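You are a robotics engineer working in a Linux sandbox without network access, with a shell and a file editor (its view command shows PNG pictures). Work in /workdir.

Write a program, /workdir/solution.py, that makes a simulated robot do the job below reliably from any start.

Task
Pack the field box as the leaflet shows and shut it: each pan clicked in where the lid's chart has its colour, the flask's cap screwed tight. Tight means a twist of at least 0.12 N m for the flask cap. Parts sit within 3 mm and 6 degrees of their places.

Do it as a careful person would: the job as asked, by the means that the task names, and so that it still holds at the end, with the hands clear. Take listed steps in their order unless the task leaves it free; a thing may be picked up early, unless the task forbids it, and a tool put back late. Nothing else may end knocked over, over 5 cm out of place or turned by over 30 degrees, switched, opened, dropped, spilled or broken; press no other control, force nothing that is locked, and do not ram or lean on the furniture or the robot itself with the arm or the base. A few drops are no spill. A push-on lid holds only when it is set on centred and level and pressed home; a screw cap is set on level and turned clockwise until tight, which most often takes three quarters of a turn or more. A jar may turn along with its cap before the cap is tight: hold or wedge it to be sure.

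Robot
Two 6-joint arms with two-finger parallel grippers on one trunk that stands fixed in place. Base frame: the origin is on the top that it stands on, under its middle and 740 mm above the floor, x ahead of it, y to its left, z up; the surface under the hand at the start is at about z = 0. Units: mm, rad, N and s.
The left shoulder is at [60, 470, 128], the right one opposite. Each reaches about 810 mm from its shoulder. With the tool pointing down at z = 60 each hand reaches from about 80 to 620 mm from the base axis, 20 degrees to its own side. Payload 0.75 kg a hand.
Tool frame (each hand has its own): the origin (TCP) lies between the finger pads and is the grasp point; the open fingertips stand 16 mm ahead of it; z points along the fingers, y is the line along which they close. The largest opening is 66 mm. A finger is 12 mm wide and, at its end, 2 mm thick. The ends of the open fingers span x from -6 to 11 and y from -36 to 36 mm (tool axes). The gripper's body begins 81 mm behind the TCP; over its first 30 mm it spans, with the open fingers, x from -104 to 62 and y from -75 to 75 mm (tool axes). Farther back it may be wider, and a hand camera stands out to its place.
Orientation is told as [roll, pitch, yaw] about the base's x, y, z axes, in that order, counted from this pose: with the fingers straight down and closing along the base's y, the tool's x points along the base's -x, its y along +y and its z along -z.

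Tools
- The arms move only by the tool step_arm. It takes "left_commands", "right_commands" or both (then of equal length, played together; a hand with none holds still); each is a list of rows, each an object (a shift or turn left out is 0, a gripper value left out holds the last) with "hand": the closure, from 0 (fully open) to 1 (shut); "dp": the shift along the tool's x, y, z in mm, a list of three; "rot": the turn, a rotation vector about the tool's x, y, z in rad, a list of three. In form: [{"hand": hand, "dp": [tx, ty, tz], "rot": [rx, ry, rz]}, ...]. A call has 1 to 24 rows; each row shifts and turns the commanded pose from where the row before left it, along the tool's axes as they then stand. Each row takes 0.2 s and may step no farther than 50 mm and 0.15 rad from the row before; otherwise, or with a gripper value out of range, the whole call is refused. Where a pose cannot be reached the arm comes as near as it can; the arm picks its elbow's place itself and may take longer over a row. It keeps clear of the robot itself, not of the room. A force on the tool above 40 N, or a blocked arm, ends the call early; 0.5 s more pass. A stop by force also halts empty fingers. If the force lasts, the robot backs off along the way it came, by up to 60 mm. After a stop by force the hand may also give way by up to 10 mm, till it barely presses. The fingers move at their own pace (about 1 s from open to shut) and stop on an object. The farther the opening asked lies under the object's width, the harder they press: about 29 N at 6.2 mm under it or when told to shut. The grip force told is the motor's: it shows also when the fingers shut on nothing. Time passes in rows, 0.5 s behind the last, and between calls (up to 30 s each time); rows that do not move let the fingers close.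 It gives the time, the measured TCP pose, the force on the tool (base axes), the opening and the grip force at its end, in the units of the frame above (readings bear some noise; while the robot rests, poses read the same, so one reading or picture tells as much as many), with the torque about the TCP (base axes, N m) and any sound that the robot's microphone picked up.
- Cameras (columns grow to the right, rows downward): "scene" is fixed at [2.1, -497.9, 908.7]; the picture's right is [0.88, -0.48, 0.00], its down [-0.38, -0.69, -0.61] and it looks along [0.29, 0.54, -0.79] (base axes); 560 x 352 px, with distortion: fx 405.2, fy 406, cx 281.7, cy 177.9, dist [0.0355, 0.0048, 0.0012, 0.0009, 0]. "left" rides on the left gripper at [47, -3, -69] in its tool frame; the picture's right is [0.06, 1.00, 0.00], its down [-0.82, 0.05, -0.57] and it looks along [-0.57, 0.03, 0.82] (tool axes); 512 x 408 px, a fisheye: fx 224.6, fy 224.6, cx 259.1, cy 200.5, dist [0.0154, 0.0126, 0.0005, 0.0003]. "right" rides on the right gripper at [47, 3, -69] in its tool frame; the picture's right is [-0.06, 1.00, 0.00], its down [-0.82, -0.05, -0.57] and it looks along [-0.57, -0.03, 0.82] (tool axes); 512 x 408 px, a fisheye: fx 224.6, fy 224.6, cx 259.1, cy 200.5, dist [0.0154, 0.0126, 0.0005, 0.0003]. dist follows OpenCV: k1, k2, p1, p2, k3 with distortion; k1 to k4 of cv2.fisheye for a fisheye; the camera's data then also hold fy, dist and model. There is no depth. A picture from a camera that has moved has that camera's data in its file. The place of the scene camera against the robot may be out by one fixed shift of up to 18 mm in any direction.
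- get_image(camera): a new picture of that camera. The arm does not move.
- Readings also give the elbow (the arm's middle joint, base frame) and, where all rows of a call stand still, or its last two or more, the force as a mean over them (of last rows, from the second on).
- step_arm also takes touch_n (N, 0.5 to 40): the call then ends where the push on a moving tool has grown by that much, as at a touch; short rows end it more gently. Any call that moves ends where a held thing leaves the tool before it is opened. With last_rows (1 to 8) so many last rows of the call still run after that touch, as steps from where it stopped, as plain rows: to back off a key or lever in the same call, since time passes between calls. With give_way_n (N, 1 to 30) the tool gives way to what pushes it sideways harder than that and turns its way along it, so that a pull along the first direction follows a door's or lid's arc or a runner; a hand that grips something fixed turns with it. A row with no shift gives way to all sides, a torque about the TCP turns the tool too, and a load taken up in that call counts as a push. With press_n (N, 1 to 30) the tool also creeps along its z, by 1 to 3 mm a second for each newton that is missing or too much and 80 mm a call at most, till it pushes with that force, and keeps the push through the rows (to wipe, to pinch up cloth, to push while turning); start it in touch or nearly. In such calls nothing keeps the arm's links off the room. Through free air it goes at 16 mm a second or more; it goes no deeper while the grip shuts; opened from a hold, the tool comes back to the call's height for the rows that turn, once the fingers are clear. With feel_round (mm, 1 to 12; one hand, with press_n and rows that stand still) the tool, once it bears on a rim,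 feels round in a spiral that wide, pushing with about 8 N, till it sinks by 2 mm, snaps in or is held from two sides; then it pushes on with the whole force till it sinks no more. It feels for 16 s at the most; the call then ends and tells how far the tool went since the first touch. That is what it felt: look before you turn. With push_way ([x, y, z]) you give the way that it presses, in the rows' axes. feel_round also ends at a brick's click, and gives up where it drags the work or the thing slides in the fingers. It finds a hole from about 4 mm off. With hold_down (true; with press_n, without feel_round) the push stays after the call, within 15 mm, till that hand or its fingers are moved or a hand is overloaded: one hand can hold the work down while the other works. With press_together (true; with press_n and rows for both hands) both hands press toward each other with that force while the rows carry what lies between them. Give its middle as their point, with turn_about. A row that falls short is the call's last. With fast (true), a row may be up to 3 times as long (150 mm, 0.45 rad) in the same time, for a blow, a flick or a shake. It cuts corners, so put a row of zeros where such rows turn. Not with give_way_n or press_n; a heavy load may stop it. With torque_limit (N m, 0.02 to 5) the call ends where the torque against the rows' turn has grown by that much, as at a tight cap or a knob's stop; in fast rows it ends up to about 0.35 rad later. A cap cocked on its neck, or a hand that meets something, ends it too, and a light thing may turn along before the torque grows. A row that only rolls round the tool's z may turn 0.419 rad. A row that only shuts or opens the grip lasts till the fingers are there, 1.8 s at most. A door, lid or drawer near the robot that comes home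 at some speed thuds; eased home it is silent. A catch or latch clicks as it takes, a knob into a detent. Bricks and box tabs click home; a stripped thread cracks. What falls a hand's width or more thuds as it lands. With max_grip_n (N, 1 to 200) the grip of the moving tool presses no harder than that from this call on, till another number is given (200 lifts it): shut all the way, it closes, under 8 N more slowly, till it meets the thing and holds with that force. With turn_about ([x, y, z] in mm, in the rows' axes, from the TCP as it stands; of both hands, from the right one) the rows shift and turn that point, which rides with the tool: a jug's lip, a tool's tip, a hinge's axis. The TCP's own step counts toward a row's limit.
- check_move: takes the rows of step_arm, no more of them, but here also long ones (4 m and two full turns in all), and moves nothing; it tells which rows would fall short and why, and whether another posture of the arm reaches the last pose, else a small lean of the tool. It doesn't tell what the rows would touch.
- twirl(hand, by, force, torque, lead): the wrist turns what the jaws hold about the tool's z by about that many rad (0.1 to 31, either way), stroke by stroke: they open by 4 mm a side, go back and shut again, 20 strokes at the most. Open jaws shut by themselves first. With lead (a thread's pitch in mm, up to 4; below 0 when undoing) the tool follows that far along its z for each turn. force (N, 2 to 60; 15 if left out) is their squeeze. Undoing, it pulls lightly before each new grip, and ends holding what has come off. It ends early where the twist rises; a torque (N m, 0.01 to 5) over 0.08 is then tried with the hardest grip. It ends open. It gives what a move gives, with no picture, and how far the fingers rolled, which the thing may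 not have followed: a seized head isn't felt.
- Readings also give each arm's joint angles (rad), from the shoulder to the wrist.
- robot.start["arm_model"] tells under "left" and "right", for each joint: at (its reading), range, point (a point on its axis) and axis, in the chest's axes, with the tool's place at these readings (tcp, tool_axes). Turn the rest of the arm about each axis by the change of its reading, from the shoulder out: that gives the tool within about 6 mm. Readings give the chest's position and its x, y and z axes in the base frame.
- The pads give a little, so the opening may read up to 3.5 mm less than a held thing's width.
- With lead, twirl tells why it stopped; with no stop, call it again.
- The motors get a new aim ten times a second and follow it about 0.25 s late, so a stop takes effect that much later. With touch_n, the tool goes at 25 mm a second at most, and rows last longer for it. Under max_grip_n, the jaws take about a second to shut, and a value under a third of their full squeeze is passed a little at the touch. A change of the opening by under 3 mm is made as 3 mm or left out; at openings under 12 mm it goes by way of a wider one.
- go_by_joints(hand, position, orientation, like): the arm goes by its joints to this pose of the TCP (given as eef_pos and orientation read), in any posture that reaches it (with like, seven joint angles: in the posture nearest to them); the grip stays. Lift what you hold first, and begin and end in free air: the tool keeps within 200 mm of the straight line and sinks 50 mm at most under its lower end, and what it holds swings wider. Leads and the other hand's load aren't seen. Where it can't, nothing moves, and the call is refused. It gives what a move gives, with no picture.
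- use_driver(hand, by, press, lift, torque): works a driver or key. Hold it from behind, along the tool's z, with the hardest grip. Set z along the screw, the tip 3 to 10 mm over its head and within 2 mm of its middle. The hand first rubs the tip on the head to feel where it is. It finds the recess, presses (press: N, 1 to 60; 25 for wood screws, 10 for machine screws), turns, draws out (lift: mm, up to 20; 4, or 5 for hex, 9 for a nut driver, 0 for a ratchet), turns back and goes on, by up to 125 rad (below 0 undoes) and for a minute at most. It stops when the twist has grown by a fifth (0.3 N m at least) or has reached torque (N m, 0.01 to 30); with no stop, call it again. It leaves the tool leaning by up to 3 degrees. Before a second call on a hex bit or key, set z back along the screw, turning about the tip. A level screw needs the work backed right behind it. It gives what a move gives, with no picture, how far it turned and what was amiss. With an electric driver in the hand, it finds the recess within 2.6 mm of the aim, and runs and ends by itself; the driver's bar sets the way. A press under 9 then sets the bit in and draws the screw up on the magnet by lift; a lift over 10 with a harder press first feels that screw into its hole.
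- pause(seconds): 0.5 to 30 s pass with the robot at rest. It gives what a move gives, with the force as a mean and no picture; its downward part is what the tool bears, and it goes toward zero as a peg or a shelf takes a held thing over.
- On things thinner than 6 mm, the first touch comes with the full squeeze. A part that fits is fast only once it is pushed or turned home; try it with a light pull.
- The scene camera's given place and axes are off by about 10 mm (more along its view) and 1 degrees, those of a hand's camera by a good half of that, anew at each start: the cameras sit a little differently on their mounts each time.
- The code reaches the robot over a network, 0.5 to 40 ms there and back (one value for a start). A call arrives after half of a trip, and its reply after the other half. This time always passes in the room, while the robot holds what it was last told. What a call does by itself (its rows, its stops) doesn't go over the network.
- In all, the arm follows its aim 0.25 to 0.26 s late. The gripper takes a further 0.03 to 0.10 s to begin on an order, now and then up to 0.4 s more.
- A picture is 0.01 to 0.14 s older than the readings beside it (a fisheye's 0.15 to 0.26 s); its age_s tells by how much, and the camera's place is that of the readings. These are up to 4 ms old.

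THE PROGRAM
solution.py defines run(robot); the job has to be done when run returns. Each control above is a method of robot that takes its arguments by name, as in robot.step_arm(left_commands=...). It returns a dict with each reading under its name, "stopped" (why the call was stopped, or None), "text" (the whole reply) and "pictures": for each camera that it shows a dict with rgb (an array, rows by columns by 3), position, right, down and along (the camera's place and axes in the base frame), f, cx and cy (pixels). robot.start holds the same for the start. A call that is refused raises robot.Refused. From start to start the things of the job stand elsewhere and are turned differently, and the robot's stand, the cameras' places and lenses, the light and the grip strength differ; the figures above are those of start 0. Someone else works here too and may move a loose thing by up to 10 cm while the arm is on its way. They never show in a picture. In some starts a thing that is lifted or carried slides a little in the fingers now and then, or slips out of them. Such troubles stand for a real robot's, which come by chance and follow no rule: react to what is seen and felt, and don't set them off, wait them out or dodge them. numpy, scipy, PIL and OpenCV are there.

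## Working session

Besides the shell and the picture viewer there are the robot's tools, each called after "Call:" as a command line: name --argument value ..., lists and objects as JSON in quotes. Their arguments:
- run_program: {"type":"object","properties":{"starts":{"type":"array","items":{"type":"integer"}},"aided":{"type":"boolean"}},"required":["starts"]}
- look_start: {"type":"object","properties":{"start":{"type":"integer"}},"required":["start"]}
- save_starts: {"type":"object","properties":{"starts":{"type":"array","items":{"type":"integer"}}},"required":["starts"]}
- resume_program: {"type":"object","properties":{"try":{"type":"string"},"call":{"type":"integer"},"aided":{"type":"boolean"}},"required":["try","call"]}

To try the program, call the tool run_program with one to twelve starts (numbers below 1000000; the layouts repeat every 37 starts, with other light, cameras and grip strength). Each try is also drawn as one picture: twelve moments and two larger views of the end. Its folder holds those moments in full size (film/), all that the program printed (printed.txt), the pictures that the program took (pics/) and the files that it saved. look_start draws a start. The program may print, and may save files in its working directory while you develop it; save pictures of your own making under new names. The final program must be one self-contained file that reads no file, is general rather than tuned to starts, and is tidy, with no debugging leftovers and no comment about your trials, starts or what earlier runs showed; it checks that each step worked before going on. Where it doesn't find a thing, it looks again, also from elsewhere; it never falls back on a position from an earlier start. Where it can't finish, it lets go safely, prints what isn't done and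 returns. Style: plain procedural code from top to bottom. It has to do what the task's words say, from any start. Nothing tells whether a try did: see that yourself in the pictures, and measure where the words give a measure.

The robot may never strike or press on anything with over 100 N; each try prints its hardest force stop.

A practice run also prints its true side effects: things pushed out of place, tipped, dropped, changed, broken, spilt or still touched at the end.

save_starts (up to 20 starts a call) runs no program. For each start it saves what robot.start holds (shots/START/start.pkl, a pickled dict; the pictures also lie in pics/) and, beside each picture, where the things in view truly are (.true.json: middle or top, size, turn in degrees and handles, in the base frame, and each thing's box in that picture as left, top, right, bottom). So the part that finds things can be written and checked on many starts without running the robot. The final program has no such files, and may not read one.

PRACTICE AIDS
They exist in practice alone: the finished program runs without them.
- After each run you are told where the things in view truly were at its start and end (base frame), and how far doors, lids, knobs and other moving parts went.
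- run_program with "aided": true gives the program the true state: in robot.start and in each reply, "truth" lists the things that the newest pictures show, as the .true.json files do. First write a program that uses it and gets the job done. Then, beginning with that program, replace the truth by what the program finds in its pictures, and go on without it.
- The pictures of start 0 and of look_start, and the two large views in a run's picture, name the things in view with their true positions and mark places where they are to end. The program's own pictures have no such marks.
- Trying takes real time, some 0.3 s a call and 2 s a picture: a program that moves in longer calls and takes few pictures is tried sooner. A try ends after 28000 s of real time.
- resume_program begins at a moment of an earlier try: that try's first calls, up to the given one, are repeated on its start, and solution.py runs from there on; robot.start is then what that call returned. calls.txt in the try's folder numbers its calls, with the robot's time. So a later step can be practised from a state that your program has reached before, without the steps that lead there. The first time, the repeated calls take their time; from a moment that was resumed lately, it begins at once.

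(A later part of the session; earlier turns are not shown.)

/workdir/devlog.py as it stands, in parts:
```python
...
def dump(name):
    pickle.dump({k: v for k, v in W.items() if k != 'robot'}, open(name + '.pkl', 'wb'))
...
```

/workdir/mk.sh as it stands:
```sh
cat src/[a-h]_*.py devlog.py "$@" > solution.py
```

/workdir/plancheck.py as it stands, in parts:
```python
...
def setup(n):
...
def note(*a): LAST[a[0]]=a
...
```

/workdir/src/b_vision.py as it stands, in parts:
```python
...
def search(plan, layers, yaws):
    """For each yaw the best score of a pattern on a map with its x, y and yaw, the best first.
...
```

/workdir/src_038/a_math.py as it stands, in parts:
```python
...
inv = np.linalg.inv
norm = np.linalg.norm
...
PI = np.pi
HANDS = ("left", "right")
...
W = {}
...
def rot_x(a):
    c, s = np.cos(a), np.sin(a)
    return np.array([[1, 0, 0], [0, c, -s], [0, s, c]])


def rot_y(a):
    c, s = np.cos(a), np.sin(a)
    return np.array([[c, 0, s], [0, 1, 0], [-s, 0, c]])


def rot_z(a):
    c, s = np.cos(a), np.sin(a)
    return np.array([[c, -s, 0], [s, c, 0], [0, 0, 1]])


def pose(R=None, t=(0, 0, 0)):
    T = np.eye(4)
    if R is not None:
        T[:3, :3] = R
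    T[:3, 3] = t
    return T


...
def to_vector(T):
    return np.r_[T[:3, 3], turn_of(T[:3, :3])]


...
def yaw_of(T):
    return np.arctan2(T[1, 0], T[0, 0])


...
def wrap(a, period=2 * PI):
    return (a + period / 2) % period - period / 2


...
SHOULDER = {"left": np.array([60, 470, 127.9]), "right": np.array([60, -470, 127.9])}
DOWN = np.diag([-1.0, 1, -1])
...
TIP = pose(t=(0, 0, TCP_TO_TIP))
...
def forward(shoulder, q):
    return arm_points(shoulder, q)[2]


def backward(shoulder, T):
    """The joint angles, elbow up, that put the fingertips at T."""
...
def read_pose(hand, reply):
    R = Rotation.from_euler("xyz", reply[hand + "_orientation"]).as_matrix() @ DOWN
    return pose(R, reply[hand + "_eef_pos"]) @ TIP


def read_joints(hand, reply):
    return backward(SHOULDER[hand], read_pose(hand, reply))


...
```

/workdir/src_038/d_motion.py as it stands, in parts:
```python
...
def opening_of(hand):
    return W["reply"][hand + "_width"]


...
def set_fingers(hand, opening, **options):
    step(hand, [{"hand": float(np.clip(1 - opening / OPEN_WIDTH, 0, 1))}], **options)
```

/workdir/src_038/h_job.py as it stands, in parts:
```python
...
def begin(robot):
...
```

```bash
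cd /workdir; cat src/b_vision.py
```

```text
# ------------------------------------------------------------------ seeing

FINGER_UP = np.array([0.199, 0.436, -1])
FINGER_DOWN = np.array([-0.353, 0.095, -1])


def finger_corners(opening):
    """For each finger the ends of its tip and the edges that rise from them."""
    for side in (1, -1):
        mirror = np.array([1, side, 1])
        yield (side, mirror * [9.1, opening / 2 + 1.7, 0], mirror * FINGER_UP,
               mirror * [-0.8, opening / 2, 0], mirror * FINGER_DOWN)


def finger_marks(opening):
    marks = []
    for side, outer, up, inner, down in finger_corners(opening):
        lines = np.vstack([along(outer + 30 * up, outer + 2 * up, 10),
                           along(inner + [7.5, 0, 0], inner + [1.5, 0, 0], 6),
                           along(inner + 2 * down, inner + 35 * down, 10)])
        marks.append(lines * [1, 1, 1, side, side, side])
    return np.vstack(marks)


def view_of(hand, picture, reply):
    rgb = np.asarray(picture["rgb"], np.float32)
    return {"hand": hand, "lens": {k: picture[k] for k in ("f", "fy", "cx", "cy", "dist")},
            "rgb": rgb, "grey": np.log(rgb.mean(2) + 4), "pale": np.log(rgb.min(2) + 25),
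            "opening": reply[hand + "_width"], "joints": read_joints(hand, reply)}


def look(hand):
    return view_of(hand, W["robot"].get_image(camera=hand)["pictures"][hand], W["reply"])


def tips_in(view, state=None):
    hand = view["hand"]
    return forward(shoulder_of(hand, state), view["joints"] + offsets(hand, state))


def camera_in(view):
    return tips_in(view) @ W[view["hand"]]["mount"]


def find_mount(hand, views):
    """Finds where the camera sits on the hand from the outlines of the fingers."""
    picture = W["robot"].start["pictures"][hand]
    axes = Rotation.from_matrix(np.array([picture[k] for k in ("right", "down", "along")]).T).as_matrix()
    given = inv(read_pose(hand, W["robot"].start)) @ pose(axes, picture["position"])
    shifts = np.array(list(itertools.product(np.arange(-18, 18.1, 1.5), repeat=3)))
    score = 0
    for view in views:
        marks = finger_marks(view["opening"])
        normals = line_pixels(view["lens"], moved(inv(given), marks))[1]
        pixels = project(view["lens"], apply(inv(given), marks[:, :3] - shifts[:, None]))
        grey = cv2.GaussianBlur(view["grey"], (0, 0), 1.5)
        score += np.clip(sample(grey, pixels + 2 * normals) - sample(grey, pixels - 2 * normals), -0.2, 0.3).mean(1)

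    def mount(x):
        return shifted(given @ pose(turned(x[3:])), x[:3])

    def marks_at(x, view):
        return moved(inv(mount(x)), finger_marks(view["opening"]))

    x = np.r_[shifts[score.argmax()], 0, 0, 0]
    for reach in (2.5, 1.5, 1.0):
        seen = [trace(v["lens"], np.sqrt(v["rgb"].mean(2)), marks_at(x, v), reach) for v in views]
        x = solve(lambda y: np.concatenate([line_errors(v["lens"], marks_at(y, v), found)[contrast > 0.15]
                                            for v, (found, contrast) in zip(views, seen)]),
                  x, [5, 5, 6, 0.008, 0.008, 0.008], 0.4)[0]
    W[hand]["mount"] = mount(x)


def open_pixels(view):
    """A mask of the picture without the fingers and the dark border."""
    if "open" not in view:
        lens, camera = view["lens"], inv(W[view["hand"]]["mount"])
        mask = np.zeros(view["grey"].shape, np.uint8)
        cv2.circle(mask, (int(lens["cx"]), int(lens["cy"])), 246, 1, -1)
        rise = np.linspace(0, 1, 20)[:, None]
        for side, outer, up, inner, down in finger_corners(view["opening"]):
            rim = np.vstack([(outer + 75 * rise * up)[::-1], inner + 95 * rise * down])
            pixels = np.vstack([project(lens, apply(camera, rim)), [[lens["cx"] + side * 400, 500]]])
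            cv2.fillPoly(mask, [np.round(pixels).astype(np.int32)], 0)
        view["open"] = cv2.erode(mask, np.ones((7, 7), np.uint8), borderValue=0).astype(np.float32)
    return view["open"]


def hidden(eye, points, solids):
    """Which points lie behind one of the solids, seen from the eye."""
    behind = np.zeros(len(points), bool)
    for _, T, half in solids:
        start, ends = apply(inv(T), eye), apply(inv(T), points)
        a, b = (-half - start) / (ends - start + 1e-9), (half - start) / (ends - start + 1e-9)
        enters, leaves = np.minimum(a, b).max(1), np.maximum(a, b).min(1)
        behind |= (enters < leaves) & (enters < 1) & (leaves > 0)
    return behind


def in_sight(view, camera, points, solids=()):
    pixels = project(view["lens"], apply(inv(camera), points))
    return (sample(open_pixels(view), pixels) > 0.99) & ~hidden(camera[:3, 3], points, solids)


def balanced(view):
    """The picture without its colour cast."""
    if "balanced" not in view:
        pixels = cv2.blur(view["rgb"], (3, 3))[open_pixels(view) > 0] + 3
        pixels = pixels[pixels.max(1) < 252]
        pixels = pixels[pixels.min(1) >= np.percentile(pixels.min(1), 90)]
        view["balanced"] = (view["rgb"] + 3) / np.median(pixels / pixels.mean(1, keepdims=True), 0)
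    return view["balanced"]


def white_of(view):
    return np.percentile(balanced(view)[::4, ::4].min(2), 97)


def hue_axis(hue):
    return np.cos(np.radians(hue - np.array([0, 120, 240], np.float32))) / 1.5


def likeness(rgb, white, colour):
    """How well each pixel has a colour, from 0 to 1."""
    hue, saturations, values = colour
    top = rgb.max(-1) + 1e-3
    result = 1
    for measure, (low, high) in ((1 - rgb.min(-1) / top, saturations), (top / white, values)):
        result = result * np.clip(0.5 + np.minimum(measure - low if low else 1, high - measure) / 0.08, 0, 1)
    if hue is not None:
        off = np.arctan2(rgb @ hue_axis(hue + 90), rgb @ hue_axis(hue))
        result = result * np.clip(2 - abs(off) / 0.12, 0, 1)
    return result


def contrast_image(view, colour):
    """An image that is darker on things of this colour than round them."""
    rgb = balanced(view)
    weights = np.full(3, 1 / 3) if colour[0] is None else -hue_axis(colour[0])
    return rgb @ weights.astype(np.float32) / np.percentile(rgb[::4, ::4], 85)


# --------------------------------------------------------------- searching

MAP_STEP = 1.25


def map_of(view, centre, reach, level):
    """The picture laid onto a level plane round a point, as a map whose rows follow y."""
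    x, y = (c + np.arange(-reach, reach, MAP_STEP) for c in centre[:2])
    points = np.stack(np.broadcast_arrays(x[None], y[:, None], level), -1)
    camera = camera_in(view)
    pixels = project(view["lens"], apply(inv(camera), points)).astype(np.float32)
    rgb, seen = (cv2.remap(image, pixels, None, cv2.INTER_LINEAR) for image in (balanced(view), open_pixels(view)))
    seen = (seen > 0.99) & (norm(points[..., :2] - camera[:2, 3], axis=-1) < 1.5 * camera[2, 3])
    solids = [s for s in furniture() if s[0] in ("leaflet", "base")]
    if W["lid"] is not None:
        solids.append(solid("lid", lid_pose(W["lid"]), -136, 136, -151, 3, -3, LID_DEPTH + 3))
    coarse = points[::4, ::4]
    behind = hidden(camera[:3, 3], coarse.reshape(-1, 3), solids).reshape(coarse.shape[:2])
    seen &= ~behind.repeat(4, 0).repeat(4, 1)[:len(y), :len(x)]
    rgb = cv2.GaussianBlur(rgb, (0, 0), 0.7)
    white = cv2.blur(cv2.dilate(rgb.min(2) * seen, np.ones((45, 45))), (11, 11))
    return {"x": x, "y": y, "rgb": rgb, "white": np.maximum(white, 0.75 * white_of(view)), "seen": seen}


def ridges_in(plan):
    """Thin bright lines on a plain ground, from -1 to 1."""
    grey, rgb = np.log(plan["rgb"].mean(2) + 1), cv2.GaussianBlur(plan["rgb"], (0, 0), 2)
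    ridges = cv2.GaussianBlur(grey, (0, 0), 0.9) - cv2.GaussianBlur(grey, (0, 0), 3)
    return np.clip(ridges / 0.03, -1, 1) * (rgb.max(2) < 1.2 * rgb.min(2))


def search(plan, layers, yaws):
    """For each yaw the best score of a pattern on a map with its x, y and yaw, the best first.

    A layer of the pattern is an image, its value where nothing is seen, and the points that
    count for and against it.
    """
    half = int(max(norm(np.vstack(points)[:, :2], axis=1).max() for _, _, points in layers) / MAP_STEP) + 2
    images = [np.where(plan["seen"], image, unseen).astype(np.float32) for image, unseen, _ in layers]
    matches = []
    for yaw in yaws:
        scores = 0
        for image, (_, _, pattern) in zip(images, layers):
            kernel = np.zeros((2 * half + 1,) * 2, np.float32)
            for points, sign in zip(pattern, (1, -1)):
                cells = np.round(points @ rot_z(yaw).T / MAP_STEP).astype(int) + half
                np.add.at(kernel, (cells[:, 1], cells[:, 0]), sign / len(points))
            scores += cv2.filter2D(image, -1, kernel, borderType=cv2.BORDER_REPLICATE)
        _, score, _, (i, j) = cv2.minMaxLoc(scores)
        matches.append((score / len(layers), plan["x"][i], plan["y"][j], yaw))
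    return sorted(matches, reverse=True)


def search_tray(view):
    """The score and pose of the tray under the camera."""
    plan = map_of(view, camera_in(view)[:3, 3], 260, 12)
    rim = cv2.GaussianBlur(likeness(plan["rgb"], plan["white"], TRAY_RIM), (0, 0), 1.5)
    pattern = [lines(outline(-x, x, -y, y, 0, 8, 15)) for x, y in (TRAY_HALF, TRAY_HALF - 8)]
    score, *place = search(plan, [(rim, 0, pattern)], np.radians(np.arange(-90, 90, 2)))[0]
    return score, flat(*place)


def badge_share(view, T, points, colour):
    """How many of the points of a part at T have a colour. Hidden ones count a little."""
    camera, points = camera_in(view), apply(T, points)
    rgb = sample(balanced(view), project(view["lens"], apply(inv(camera), points)))
    return np.where(in_sight(view, camera, points), likeness(rgb, white_of(view), colour), 0.25).mean()


def find_part(view, plan, name, guesses=()):
    """How well a part is seen on a map of a picture, or at a guessed x, y and yaw, from 0 to 1, and its pose."""
    part, best, tried = PARTS[name], (0, None), []
    period = 2 * PI / part["turns"]
    for x, y in W["wrong"].get(name, [])[1:]:
        plan = dict(plan, seen=plan["seen"] & (np.hypot(plan["x"] - x, plan["y"][:, None] - y) > 20))
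    layers = [(ridges_in(plan), 0, pattern) if colour is None
              else (likeness(plan["rgb"], plan["white"], colour), 0.3, pattern)
              for colour, pattern in [(part["colour"], part["pattern"])] + part.get("trim", [])]
    if (abs(layers[0][0]) * plan["seen"]).sum() < 20:
        return best
    for score, x, y, yaw in search(plan, layers, np.arange(0, period, min(0.2, 6 / part["size"][0]))):
        if score > 0.5 and all(np.hypot(x - a, y - b) > 10 or abs(wrap(yaw - c, period)) > 0.45 for _, a, b, c in tried):
            tried.append((score, x, y, yaw))
    for score, x, y, yaw in tried[:5] + [(0.2, *guess) for guess in guesses]:
        for shift in [(0, 0, 0)] + part.get("repeats", []):
            T, share = fit_lying(view, name, flat(x, y, yaw, support([x, y, 0])) @ flat(*shift))
            if "badge" in part:
                share *= min(1, 0.45 + badge_share(view, T, *part["badge"]))
            best = max(best, (0.7 * share + 0.3 * min(score, 1), T), key=first)
        if best[0] > 0.9:
            break
    return best


# ----------------------------------------------------------------- fitting

BLUR = 1.0


def tube_features(eye, on_dark):
    """Marks on the tube's rings and flanks, as far as they show to an eye in its own frame."""
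    def arc(marks, least):
        middle = marks[:, :3].mean(0)
        return marks[unit(marks[:, :3] - middle) @ unit((eye - middle) * [0, 1, 1]) > least]

    def flanks(a, b, spacing):
        marks = silhouette(np.vstack([a, b])[:, :3], eye, spacing)
        return marks[(abs(marks[:, 3]) > 0.9) & (abs(marks[:, :1] - [a[0, 0], b[0, 0]]).min(1) > 1)]

    tail, body_end, band_end, shoulder, cap_foot, cap_top = TUBE
    return np.vstack([arc(body_end, 0.5), arc(band_end, 0.5) * BACKWARD,
                      arc(cap_foot, 0.6) if eye[0] > cap_foot[0, 0] else arc(shoulder, 0.8),
                      flanks(tail, body_end, 3) * BACKWARD if on_dark else flanks(body_end, band_end, 1.5)]
                     + [flanks(cap_foot, cap_top, 2.2)] * int(eye[0] > -10))


def part_features(view, name, eye, on_dark, scale=1):
    """Groups of (marks, image, is a ridge) that a part shows to an eye in its own frame."""
    part = PARTS[name]
    if name == "tube":
        return [(tube_features(eye, on_dark), view["grey"], False)]
    groups = [(part[kind], view["grey"], kind == "ridges") for kind in ("edges", "ridges") if kind in part]
    if "body" in part:
        groups.append((silhouette(part["body"] * scale, eye), contrast_image(view, part["colour"]), False))
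    return groups


def count_of(groups):
    return sum(len(marks) for marks, _, _ in groups)


def fit(lens, groups, seen_from, y, reaches):
    """Fits a pose with six standard normal parameters to the lines in a picture.

    Returns the parameters, their information, and how many marks were met.
    """
    def errors(y):
        T = seen_from(y)
        return np.concatenate([line_errors(lens, moved(T, marks), found)[contrast > 0.02]
                               for (marks, _, _), (found, contrast) in zip(groups, traced)])

    for reach in reaches:
        traced = [trace(lens, image, moved(seen_from(y), marks), reach, ridge) for marks, image, ridge in groups]
        y, info = solve(errors, y, np.ones(6), reach / 2.5)
    middle = apply(seen_from(y), np.vstack([g[0] for g in groups])[:, :3].mean(0))
    return y, info, (abs(errors(y)) < max(BLUR, 0.75 * lens["f"] / norm(middle))).sum()


def best_shift(lens, groups, seen_from, reach):
    """The level shift of the marks, up to `reach`, with which they meet a picture's lines best."""
    shifts = grid(-reach, reach, -reach, reach, spacing=1.2)
    score = 0
    for marks, image, ridge in groups:
        marks = moved(seen_from, marks)
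        across = line_pixels(lens, marks)[1] * lens["f"] / norm(marks[:, :3], axis=1, keepdims=True)
        pixels = project(lens, marks[:, :3] + (shifts @ seen_from[:3, :3].T)[:, None])
        image = cv2.GaussianBlur(image, (0, 0), 1.0)
        before, after = (sample(image, pixels + s * across) for s in ((-2.5, 2.5) if ridge else (-1, 1)))
        response = sample(image, pixels) - np.maximum(before, after) if ridge else after - before
        score += np.clip(response / 0.1, 0, 1).sum(1)
    return shifts[(score * (1 - 0.1 * (norm(shifts, axis=1) / reach) ** 2)).argmax()]


def in_view(view, T, groups, solids):
    """The groups, in a frame at T, without the marks that are hidden."""
    groups = [(marks[in_sight(view, camera_in(view), apply(T, marks[:, :3]), solids)], image, ridge)
              for marks, image, ridge in groups]
    return [g for g in groups if len(g[0])]


def fit_part(view, name, T, spread, reaches=(5, 3, 1.5), held=False, least=0.4, doubt=0.0):
    """Fits a part near the pose T. Returns its pose and the share of its marks that were met.

    `spread` is how far it may be off, in its own axes or, if it is held, in the hand's.
    If fewer than the share `least` of its marks are in sight, each that lacks counts as `doubt`.
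    """
    camera, share, scale = camera_in(view), 0, 1
    middle = pose((inv(T) @ tips_in(view))[:3, :3] if held else None, (0, 0, PARTS[name]["size"][2] / 2))
    if held and name == "sponge":
        scale = np.where(abs(middle[:3, 1]) > 0.7, (view["opening"] + 0.3) / np.array(PARTS[name]["size"]), 1)
    start, y, on_dark = T @ middle, np.zeros(6), held or support(T[:3, 3]) != TRAY_FLOOR

    def placed(y):
        return start @ from_vector(y * spread) @ inv(middle)

    for reaches in (reaches, reaches[1:]):
        groups = part_features(view, name, apply(inv(placed(y)), camera[:3, 3]), on_dark, scale)
        total = count_of(groups)
        groups = in_view(view, placed(y), groups, lid_solids() + covers(name))
        if not groups:
            return T, 0
        y, _, met = fit(view["lens"], groups, lambda y: inv(camera) @ placed(y), y, reaches)
        lacking = max(0, least * total - count_of(groups))
        share = (met + doubt * lacking) / (count_of(groups) + lacking)
    return placed(y), share


def fit_lying(view, name, T):
    """Fits a part that lies near the pose T. One that has fallen may lie on top of something, or aslant."""
    if name == "brush" and (W["rests"] is None or norm((T - W["rests"])[:2, 3]) < 40):
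        T = raised(T, REST_HEIGHT)
    depth = 0.5 if name == "brush" or camera_in(view)[2, 3] > 200 else 2
    found, share = fit_part(view, name, T, [5, 5, depth, 0.01, 0.01, 0.3], least=1, doubt=0.5)
    if name in W["fallen"] and share < 0.8:
        other, more = fit_part(view, name, T, [6, 6, 10, 0.2, 0.2, 0.3], least=1, doubt=0.5)
        if more > share + 0.1 and other[2, 3] > T[2, 3] - 3:
            return other, more
    return levelled(found), share


def covers(name):
    """The packed parts that may hide a part, but for pans from each other."""
    return [s for other in W["boxed"] if other != name and not (other in PANS and name in PANS)
            for s in part_solids(other, place_of(other), 0.5 if other in PANS else 2.5)]


def box_features(view):
    """The ribs, walls, chart and packed parts that should be in plain sight, in the box's frame."""
    box, held = box_pose(), W[view["hand"]]["held"]
    eye = apply(inv(box), camera_in(view)[:3, 3])
    solids = lid_solids() + (part_solids(held[0], tips_in(view) @ held[1], 1.5) if held else [])
    facing = ((eye - WALL_FEET[:, :3]) * np.cross(WALL_FEET[:, 3:], [0, 0, 1])).sum(1) > 0.3 * eye[2]
    ribs, walls = (marks[norm(marks[:, :2] - eye[:2], axis=1) < 2 * eye[2]] for marks in (RIBS, WALL_FEET[facing]))
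    groups = in_view(view, box, [(ribs, view["grey"], True), (walls, view["grey"], False)],
                     sum((part_solids(name, place_of(name), 2.5) for name in W["boxed"]), solids))
    others = in_view(view, box, [(moved(inv(box) @ lid_pose(W["lid"]), PATCHES), view["pale"], False)], solids)
    for name, T in W["boxed"].items():
        if "body" in PARTS[name] and norm(T[:2, 3] - eye[:2]) < 2 * eye[2]:
            marks = silhouette(apply(T, PARTS[name]["body"]), eye, 2 if name in PANS else 6)
            others += in_view(view, box, [(marks, contrast_image(view, PARTS[name]["colour"]), False)], solids + covers(name))
    every = 1 + count_of(others) // 120
    return groups + [(marks[::every], image, ridge) for marks, image, ridge in others]


def fit_box(view, place=None):
    """Fits the box in a picture, where it was last seen or at a new x, y and yaw.

    Returns the share of its marks that were met, the pose of the fingertips in its frame, and
    W["state"] and W["spread"] as this fit would refine them.
    """
    state, spread, mount = W["state"], W["spread"].copy(), W[view["hand"]]["mount"]
    spread[18:, 18:] += np.diag([0.4, 0.4, 0.002] if place is None else [20, 20, 0.1]) ** 2
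    if place is not None:
        state = np.r_[state[:18], place]
    known, W["state"] = W["state"], state
    groups = box_features(view)
    W["state"] = known
    total = count_of(groups)
    if total < 20:
        return 0, None, state, spread
    expected = inv(box_pose(state)) @ tips_in(view)
    slopes = np.stack([to_vector(inv(expected) @ inv(box_pose(state + d)) @ tips_in(view, state + d)) / 1e-5
                       for d in np.eye(len(state)) * 1e-5], 1)
    root = np.linalg.cholesky(slopes @ spread @ slopes.T + np.diag([1, 1, 0.7, 0.004, 0.004, 0.005]) ** 2)
    start = shifted(expected, -best_shift(view["lens"], groups, inv(expected @ mount), 12))
    y, info, met = fit(view["lens"], groups, lambda y: inv(expected @ from_vector(root @ y) @ mount),
                       inv(root) @ to_vector(inv(expected) @ start), (4, 3, 2, 1.4))
    note("  box", int(met), total, y, place)  #dev
    gain = spread @ slopes.T @ inv(root).T
    return (met / max(total, 30 if place is None else 70), expected @ from_vector(root @ y), state + gain @ y,
            spread - gain @ (np.eye(6) - inv(np.eye(6) + info / 2)) @ gain.T)


def box_guesses(view, centre, yaws):
    """Places at which a picture may show the box: by the pattern of its ribs, then by its packed parts."""
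    lid, W["lid"] = W["lid"], None
    floor, tops = map_of(view, centre, 290, 7), map_of(view, centre, 290, 18)
    W["lid"] = lid
    yield search(floor, [(ridges_in(floor), 0, [lines(RIBS)])], yaws)[0][1:]
    for name in W["boxed"]:
        quality, T = find_part(view, tops, name)
        if quality > 0.7 and name != "cap":
            box = same_way_round(name, T, place_of(name)) @ inv(W["boxed"][name])
            yield np.r_[box[:2, 3], yaw_of(box)]


def find_box(view, centre=None, yaws=None):
    """Finds the box in a picture, and refines the arm's offsets and the box's place with it.

    Returns the box's pose as this arm sees it, or None.
    """
    best = (0,)
    if centre is None:
        best, centre, yaws = fit_box(view), W["state"][18:20], W["state"][20] + np.radians(np.arange(-40, 41, 2))
    if best[0] < 0.8:
        for place in box_guesses(view, centre, yaws):
            other = fit_box(view, place)
            best = other if other[0] > best[0] + 0.07 else best
            if best[0] >= 0.8:
                break
    if best[0] < 0.65:
        return None
    W["state"], W["spread"] = best[2:]
    return tips_in(view) @ inv(best[1])
```

```bash
cd /workdir; cat plancheck.py; cat res.py; cat sm.sh lg.sh; cat ed.py
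```

```text
exec(open('dev.py').read())
import json,glob
NAMES={'white gouache tube':'tube','water flask':'flask','pocket sponge':'sponge','pink eraser':'eraser','pocket brush':'brush','mixing insert':'insert'}
def setup(n):
    fresh(n); th={}
    for f in glob.glob(f'shots/{n}/pics/*.true.json'):
        for t in json.load(open(f))['things']: th[NAMES.get(t['name'],t['name'])]=t
    b=th.pop('field box'); W['state'][18:]=*b['centre'][:2],np.radians(b['yaw']); W['lid']=LID_OPEN
    for k,t in th.items():
        if k in PARTS: W['loose'][k]=flat(*t['centre'][:2],np.radians(t['yaw'])+(PI/2 if k in PANS or k=='tube' else 0),t['foot_top_z'][0])
    on=[T[:2,3] for k,T in W['loose'].items() if k in PANS+['tube','eraser'] and T[2,3]>2]
    c=(np.min(on,0)+np.max(on,0))/2; c[0]=np.max(on,0)[0]-84
    W['trays']=[flat(*c,0)]
    r=[W['loose'][k][:2,3] for k in ('flask','sponge','insert','brush') if k in W['loose']]
    W['trays'].append(flat(*(np.mean(r,0)+[-8,0]),0))
    if 'sponge' in W['loose'] and 'flask' in W['loose']: W['loose']['cap']=flat(*(W['loose']['sponge']+W['loose']['flask'])[:2,3]/2,0,4)
    W['rests']=W['loose'].get('brush')
    W['seats'].update(zip(PANS,PAN_SOCKETS)); W['seats']['cap']=raised(W['seats']['flask'],CAP_ON)
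LAST={}
def note(*a): LAST[a[0]]=a
if __name__=='__main__':
  for n in map(int,sys.argv[1:]):
    setup(n); out=[]; t0=time.time()
    for name in PANS+["flask","cap","sponge","tube","brush","eraser","insert"]:
        s=''
        if name in W['loose']:
          try:
            for i in range(3):
                h,index,spot=plan_move(name)
                s+='%s%.0f'%(h[0],LAST['plan'][2])
                if spot is None: break
                W['loose'][name]=spot; s+='>'
          except Trouble as e: s+='XX'
          del W['loose'][name]
        else: s='-'
        W['boxed'][name]=W['seats'][name]
        if name=='cap':
            try: h,lean,yaws=plan_strokes(); s+='[%s %.0f %d c%.0f]'%(h[0],np.degrees(lean),10*(len(yaws)-1),LAST['strokes'][1][0])
            except Trouble: s+='[XX]'
        out.append(s if name in PANS else name[:2]+':'+s)
    try: h,t=plan_push(); out.append('lid %s u%d y%.0f l%.0f c%.0f'%(h[0],t[0],np.degrees(t[1]),np.degrees(t[2]),LAST['push'][1][0]))
    except Trouble: out.append('lid XX')
    print(n,'%4.0f'%np.degrees(W['state'][20]),' '.join(out),'%.0fs'%(time.time()-t0),flush=True)
# usage: python3 res.py RUN VIEW  -> writes state.py (W as saved with that view) and prints the call number
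import sys,glob,pickle,base64,zlib
run,n=int(sys.argv[1]),int(sys.argv[2])
dr=sorted(glob.glob('runs/%03d_*'%run))[int(sys.argv[3]) if len(sys.argv)>3 else 0]; d=pickle.load(open(f'{dr}/V_{n}.pkl','rb'))
w={k:v for k,v in d['W'].items() if k!='truth'}
open('state.py','w').write("\nimport base64, zlib\ndef restore(robot):\n    W.update(pickle.loads(zlib.decompress(base64.b64decode(%r))))\n    W.update(robot=robot, reply=robot.start)\n"%base64.b64encode(zlib.compress(pickle.dumps(w))))
calls=[l.split() for l in open(dr+'/calls.txt')]
t=d['r']['time']
c=[l for l in calls if l[-1]=='step_arm' or l[-1] in('go_by_joints','pause','twirl')]
c=[l for l in c if abs(float(l[1])-t)<0.051]
print(dr, 'call', c[-1][0] if c else None, 'time', t)
# sh sm.sh RUN : short summary of every try of a run
for d in runs/$(printf %03d $1)_*; do echo "## $d"; awk '/=====/{if(n)printf "%s:%d ",n,$1-t; t=$1; n=$3} END{print ""}' $d/log.txt; grep -E "TROUBLE|search|strokes| lid |step.*(left the|force|thud|crack|short|block)" $d/log.txt | sed -e 's/array//g; s/np.float64//g; s/  */ /g' | cut -c1-150; grep " seen " $d/log.txt | sed -e 's/array//g; s/np.float64//g; s/  */ /g' | python3 -c "
import sys,re
for l in sys.stdin:
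    m=re.search(r'(\d\.\d\d) (None|\(\(\[([^\]]*)\])',l)
    if not m: continue
    d=[float(x) for x in m.group(3).split(',')] if m.group(3) else [99,0,0]
    if float(m.group(1))<0.75 or abs(d[0])+abs(d[1])>16: print(l.strip()[:140])
"; done
# sh lg.sh RUN [from] [to] [full]
f=$(ls -d runs/$(printf %03d $1)_* | sed -n ${5:-1}p)/log.txt
if [ -z "$4" ]; then P='settle|  box|  lower|  press| look |path|  turn|held|chart|survey'; else P='^$'; fi
awk -v a=${2:-0} -v b=${3:-99999} '$1>=a && $1<=b' $f | grep -Ev "$P" | sed -e 's/array//g; s/np.float64//g; s/  */ /g' | cut -c1-190
def sub(f,a,b):
    f='src/'+f; s=open(f).read(); assert s.count(a)==1,(f,a,s.count(a)); open(f,'w').write(s.replace(a,b))
def cut(f,a,b,new):
    f='src/'+f; s=open(f).read(); i=s.index(a); j=s.index(b,i) if b else len(s); open(f,'w').write(s[:i]+new+s[j:])
```

```bash
cd /workdir; grep -n "step\|TROUBLE\|plan " runs/040_start2/log.txt | head -60 | cut -c1-330; grep -rl "check_move" tmp/*.py *.py 2>/dev/null | head
```

```text
32:  37.9 plan lemon pan 8.89 8.89 ('left', 41) [-0.   -2.8   6.3  -1.85 -1.85 -0.62] None
39:  73.4 step [] left hand out of reach, approached as far as the arm can: row 1 (row 1: the arm would meet the robot's body; short by 3.0 mm and 0.017 rad)
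41:  74.1 step [] left hand out of reach, approached as far as the arm can: row 1 (row 1: the arm would meet the robot's body; short by 17.0 mm and 0.017 rad)
42:  74.1 TROUBLE lemon pan the fingers did not get round the lemon pan
43:  75.6 step [] left hand out of reach, approached as far as the arm can: row 1 (row 1: the arm would meet the robot's body; short by 13.0 mm and 0.017 rad)
44:  77.6 plan lemon pan 11.06 11.06 ('left', 41) [-0.   -2.8   6.3  -1.85 -1.85 -0.62] None
52:  87.6 step [] left hand out of reach, approached as far as the arm can: row 1 (row 1: the arm would meet the robot's body; short by 11.0 mm and 0.017 rad)
53:  87.6 TROUBLE lemon pan the fingers did not get round the lemon pan
54:  90.8 plan lemon pan 12.45 12.45 ('left', 41) [-0.   -2.8   6.3  -1.85 -1.85 -0.62] None
59:  98.8 step [] left hand out of reach, approached as far as the arm can: row 2 (row 2: the arm would meet the robot's body; short by 4.0 mm and 0.0 rad)
61:  99.5 step [] left hand out of reach, approached as far as the arm can: row 1 (row 1: the arm would meet the robot's body; short by 20.0 mm and 0.017 rad)
62:  99.5 TROUBLE lemon pan the fingers did not get round the lemon pan
63: 101.0 step [] left hand out of reach, approached as far as the arm can: row 1 (row 1: the arm would meet the robot's body; short by 13.0 mm and 0.017 rad)
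64: 103.0 plan lemon pan 14.02 14.02 ('left', 41) [-0.   -2.8   6.3  -1.85 -1.85 -0.62] None
69: 111.0 step [] left hand out of reach, approached as far as the arm can: row 2 (row 2: the arm would meet the robot's body; short by 5.0 mm and 0.0 rad)
71: 111.7 step [] left hand out of reach, approached as far as the arm can: row 1 (row 1: the arm would meet the robot's body; short by 16.0 mm and 0.017 rad)
72: 111.7 TROUBLE lemon pan the fingers did not get round the lemon pan
73: 113.1 step [] left hand out of reach, approached as far as the arm can: row 1 (row 1: the arm would meet the robot's body; short by 11.0 mm and 0.017 rad)
74: 115.2 plan lemon pan 15.52 15.52 ('left', 41) [-0.   -2.8   6.3  -1.85 -1.85 -0.62] None
79: 123.6 step [] left hand out of reach, approached as far as the arm can: row 2 (row 2: the arm would meet the robot's body; short by 6.0 mm and 0.0 rad)
81: 124.3 step [] left hand out of reach, approached as far as the arm can: row 1 (row 1: the arm would meet the robot's body; short by 17.0 mm and 0.017 rad)
82: 124.3 TROUBLE lemon pan the fingers did not get round the lemon pan
83: 125.7 step [] left hand out of reach, approached as far as the arm can: row 1 (row 1: the arm would meet the robot's body; short by 19.0 mm and 0.017 rad)
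84: 127.8 plan lemon pan 17.13 17.13 ('left', 41) [-0.   -2.8   6.3  -1.85 -1.85 -0.62] None
112: 160.5 step ['heard: snap'] None
118: 165.1 plan tangerine pan 0.19 0.19 ('left', 1) [-0.   -3.5   6.    2.22  2.22  0.  ] None
148: 192.3 step ['heard: snap'] None
154: 197.0 plan vermilion pan 0.35 0.35 ('left', 0) [ 0.    3.5   6.    2.22 -2.22 -0.  ] None
190: 229.3 step ['heard: snap'] None
196: 233.9 plan opera pan 0.26 0.26 ('left', 0) [ 0.    3.5   6.    2.22 -2.22 -0.  ] None
224: 259.4 step ['heard: snap'] None
230: 264.0 plan mauve pan 0.28 0.28 ('left', 1) [-0.   -3.5   6.    2.22  2.22  0.  ] None
260: 292.9 step ['heard: snap'] None
266: 297.5 plan azure pan 0.05 0.05 ('left', 0) [ 0.    3.5   6.    2.22 -2.22 -0.  ] None
293: 322.4 step ['heard: snap'] None
299: 327.9 plan lagoon pan 0.12 0.12 ('left', 0) [ 0.    3.5   6.    2.22 -2.22 -0.  ] None
328: 356.1 step ['heard: snap'] None
334: 361.4 plan leaf green pan 0.07 0.07 ('left', 1) [-0.   -3.5   6.    2.22  2.22  0.  ] None
360: 382.3 step ['heard: snap'] None
366: 386.9 plan earth brown pan 0.12 0.12 ('left', 1) [-0.   -3.5   6.    2.22  2.22  0.  ] None
398: 417.8 step ['heard: snap'] None
404: 422.4 plan black pan 0.14 0.14 ('left', 0) [ 0.    3.5   6.    2.22 -2.22 -0.  ] None
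430: 442.0 step ['heard: snap'] None
436: 446.6 plan flask 4.28 4.28 ('right', 1) [-0.   -3.5   7.5   2.22  2.22  0.  ] None
475: 494.7 plan cap 0.17 0.17 ('right', 0) [ 0.    3.5   3.5   2.22 -2.22 -0.  ] None
610: 615.0 TROUBLE cap the cap does not go into its place
628: 638.1 plan cap 0.26 0.26 ('right', 5) [-1.75 -3.03  3.5   2.72  1.57  0.  ] None
633: 654.8 TROUBLE cap the cap is not where it was
704: 817.2 plan cap 0.27 0.27 ('right', 4) [-3.03 -1.75  3.5   3.03  0.81  0.  ] None
709: 837.7 TROUBLE cap the cap is not where it was
780:1001.1 TROUBLE cap the cap was not found
850:1154.0 plan cap 0.34 0.34 ('right', 11) [ 1.75  3.03  3.5   1.57 -2.72 -0.  ] None
855:1167.3 TROUBLE cap the cap is not where it was
927:1325.1 TROUBLE cap the cap was not found
999:1486.5 plan cap 0.38 0.38 ('right', 1) [-1.75  3.03  3.5   2.72 -1.57  0.  ] None
1004:1502.0 TROUBLE cap the cap is not where it was
1076:1659.4 plan cap 0.42 0.42 ('right', 10) [ 3.03  1.75  3.5   0.81 -3.03 -0.  ] None
1081:1672.4 TROUBLE cap the cap is not where it was
1153:1831.1 TROUBLE cap the cap was not found
1225:1992.6 TROUBLE cap the cap was not found
exp9.py
```

```bash
cd /workdir; cat exp9.py; ls runs | tr '\n' ' '; grep -l "meet the robot" runs/*/log.txt runs/*/printed.txt
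```

```text
import re
def rows_to(hand, poses):
    rows=[]; here=read_pose(hand,W['reply'])
    for P in poses:
        m=to_vector(TIP@inv(here)@P@inv(TIP)); rows.append({'dp':m[:3].tolist(),'rot':m[3:].tolist()}); here=P
    return rows
def probe(h,base,bearing,lean,j6,z,rs,roll=0):
    d=np.array([np.cos(bearing),np.sin(bearing),0])
    R=rot_z(bearing)@rot_z(np.radians(j6))@DOWN@rot_y(np.radians(lean))
    far=pose(R,base+290*d+[0,0,z]); q=backward(SHOULDER[h],far); q0=read_joints(h,W['reply'])
    if abs(q[5])>2.9: return
    poses=[forward(SHOULDER[h],q0+(q-q0)*s) for s in (.5,1)]+[pose(R,base+r*d+[0,0,z]) for r in rs]
    t=W['robot'].check_move(left_commands=rows_to(h,poses))['text']
    m=re.search(r'\(row (\d+): (.*?); short by ([\d.]+)',t)
    if m and int(m[1])>2: OUT.append((tuple(base),bearing,lean,j6,z,opening_of(h),rs[int(m[1])-3],float(m[3]),m[2]))
    else: OUT.append((tuple(base),bearing,lean,j6,z,opening_of(h),None,0,t[:80]))
OUT=[]
def run(robot):
    begin(robot); h='left'; rs=list(range(215,25,-10))
    for op in (44,):
      set_fingers(h,op)
      for z in (7,40,80,130,200):
        for j6 in (0,30,60,90):
            probe(h,SHOULDER[h]*[1,1,0],-0.8,0,j6,z,rs)
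      for lean in (-30,-15,15,30):
        for j6 in (0,20,45,70,90,160):
            for b in (-0.4,-1.0): probe(h,SHOULDER[h]*[1,1,0],b,lean,j6,7,rs)
      for z in (10,60,200):
        for b in (0,0.6):
          for j6 in (0,45,90,-90): probe(h,np.zeros(3),b,0,j6,z,rs)
    pickle.dump(OUT,open('probe.pkl','wb'))
002_start1 004_start25 005_start28 006_start34 007_start0 007_start24 007_start6 008_start17 009_start17 010_start0 010_start1 010_start15 010_start25 010_start4 010_start9 011_start34 012_start34 013_start34 014_start34 015_start34 016_start2 016_start34 017_start34 018_start34 019_start34 020_start34 021_start34 022_start34 023_start34 024_start34 025_start34 026_start34 027_start34 028_start34 029_start0 030_start0 031_start0 032_start0 033_start4 034_start9 035_start29 036_start11 036_start28 037_start11 038_start11 038_start25 038_start7 039_start11 040_start13 040_start2 040_start30 040_start4 runs/030_start0/log.txt
runs/040_start2/log.txt
```

```bash
cd /workdir; cat > tmp/exp20.py <<'EOF'
import re
def rows_to(hand, poses):
    rows=[]; here=read_pose(hand,W['reply'])
    for P in poses:
        m=to_vector(TIP@inv(here)@P@inv(TIP)); rows.append({'dp':m[:3].tolist(),'rot':m[3:].tolist()}); here=P
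    return rows
def probe(h,bearing,lean,j6,z,roll=0):
    base=SHOULDER[h]*[1,1,0]
    d=np.array([np.cos(bearing),np.sin(bearing),0])
    R=rot_z(bearing)@rot_z(np.radians(j6))@DOWN@rot_x(np.radians(roll))@rot_y(np.radians(lean))
    far=pose(R,base+260*d+[0,0,z]); q=backward(SHOULDER[h],far); q0=read_joints(h,W['reply'])
    if abs(q[5])>2.9: return
    rs=list(range(190,80,-5))
    for it in range(2):
        poses=[forward(SHOULDER[h],q0+(q-q0)*s) for s in (.5,1)]+[pose(R,base+r*d+[0,0,z]) for r in rs]
        t=W['robot'].check_move(left_commands=rows_to(h,poses))['text']
        m=re.search(r'\(row (\d+): (.*?); short by ([\d.]+)',t)
        if not (m and int(m[1])>2):
            OUT.append((bearing,lean,j6,z,roll,opening_of(h),None,0,t[:120])); return
        r=rs[int(m[1])-3]
        if it==0: rs=list(np.arange(r+8,r-2.1,-0.5))
    OUT.append((bearing,lean,j6,z,roll,opening_of(h),r,float(m[3]),m[2]))
OUT=[]
def run(robot):
    begin(robot); h='left'
    for op in (44,):
      set_fingers(h,op)
      for lean in (0,20,30,37,45,-37):
        for j6 in (0,15,30,45,60,90,120,150):
            probe(h,-0.6,lean,j6,10)
      for z in (20,35,60):
        for lean in (20,37):
          for j6 in (0,30,60): probe(h,-0.6,lean,j6,z)
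      for b in (-1.2,-0.9,-0.3,0,0.4):
          for j6 in (0,30,-30): probe(h,b,37,j6,10)
    for op in (20,):
      set_fingers(h,op)
      for lean in (0,37):
        for j6 in (0,30,60,90): probe(h,-0.6,lean,j6,10)
    pickle.dump(OUT,open('probe.pkl','wb'))
    for o in OUT: note(*o)
EOF
sh mk.sh tmp/exp20.py
python3 - <<'EOF'
exec(open('/workdir/plancheck.py').read().split("if __name__")[0])
for n in range(37):
    setup(n)
    out=[]
    for k,T in W['loose'].items():
        for h in HANDS:
            d=T[:2,3]-SHOULDER[h][:2]
            if norm(d)<165: out.append('%s %s r%.0f b%.0f rel%.0f'%(k[:6],h[0],norm(d),np.degrees(np.arctan2(d[1],d[0])),np.degrees(wrap(yaw_of(T)-np.arctan2(d[1],d[0]),PI))))
    if out: print(n,' | '.join(out))
EOF
```

```text
0 lemon  l r141 b-37 rel-27
2 lemon  l r132 b-37 rel-50
4 vermil l r160 b-70 rel9
5 vermil l r163 b-71 rel-28
6 lemon  l r129 b-69 rel1
8 lemon  l r141 b-26 rel46
14 lemon  l r136 b-28 rel-9
17 lemon  l r131 b-65 rel45
18 vermil l r146 b-22 rel-72
19 lemon  l r151 b-60 rel14
23 vermil l r127 b-59 rel11
26 vermil l r147 b-42 rel-48
27 vermil l r136 b-60 rel46
30 vermil l r152 b-30 rel7
34 lemon  l r146 b-67 rel64
36 vermil l r151 b-71 rel-79
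```

Call:
run_program --starts '[2]'

```text
start 2: the program ran to its end; ended at 4 s after 178 calls; force stops 0; side effects: none; picture: runs/041_start2/film.png
truly, at the start (base frame, mm): field box middle [310.0, 81.0, 16.0], turned -93.0 degrees; white gouache tube middle [434.0, 277.0, 12.0], turned -87.0 degrees; water flask middle [410.0, -139.0, 18.0], turned -84.0 degrees; pocket sponge middle [424.0, -288.0, 15.0], turned -79.0 degrees; pink eraser middle [434.0, 332.0, 12.0], turned 0.0 degrees; pocket brush middle [247.0, -230.0, 18.0], turned -84.0 degrees; mixing insert middle [322.0, -222.0, 10.0], turned -84.0 degrees; lemon pan middle [165.0, 390.0, 7.0], turned 3.0 degrees; tangerine pan middle [350.0, 332.0, 11.0], turned -86.0 degrees; vermilion pan middle [175.0, 303.0, 7.0], turned 5.0 degrees; opera pan middle [434.0, 388.0, 11.0], turned -96.0 degrees; mauve pan middle [350.0, 444.0, 11.0], turned -84.0 degrees; azure pan middle [350.0, 276.0, 11.0], turned -89.0 degrees; lagoon pan middle [266.0, 444.0, 11.0], turned -94.0 degrees; leaf green pan middle [350.0, 388.0, 11.0], turned -82.0 degrees; earth brown pan middle [434.0, 444.0, 11.0], turned -87.0 degrees
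truly, at the end (base frame, mm): field box middle [310.0, 81.0, 16.0], turned -93.0 degrees; white gouache tube middle [434.0, 277.0, 12.0], turned -87.0 degrees; water flask middle [410.0, -139.0, 18.0], turned -84.0 degrees; pocket sponge middle [424.0, -288.0, 15.0], turned -79.0 degrees; pink eraser middle [434.0, 332.0, 12.0], turned 0.0 degrees; pocket brush middle [247.0, -230.0, 18.0], turned -84.0 degrees; mixing insert middle [322.0, -222.0, 10.0], turned -84.0 degrees; lemon pan middle [165.0, 390.0, 7.0], turned 3.0 degrees; tangerine pan middle [350.0, 332.0, 11.0], turned -86.0 degrees; vermilion pan middle [175.0, 303.0, 7.0], turned 5.0 degrees; opera pan middle [434.0, 388.0, 11.0], turned -96.0 degrees; mauve pan middle [350.0, 444.0, 11.0], turned -84.0 degrees; azure pan middle [350.0, 276.0, 11.0], turned -89.0 degrees; lagoon pan middle [266.0, 444.0, 11.0], turned -94.0 degrees; leaf green pan middle [350.0, 388.0, 11.0], turned -82.0 degrees; earth brown pan middle [434.0, 444.0, 11.0], turned -87.0 degrees
```

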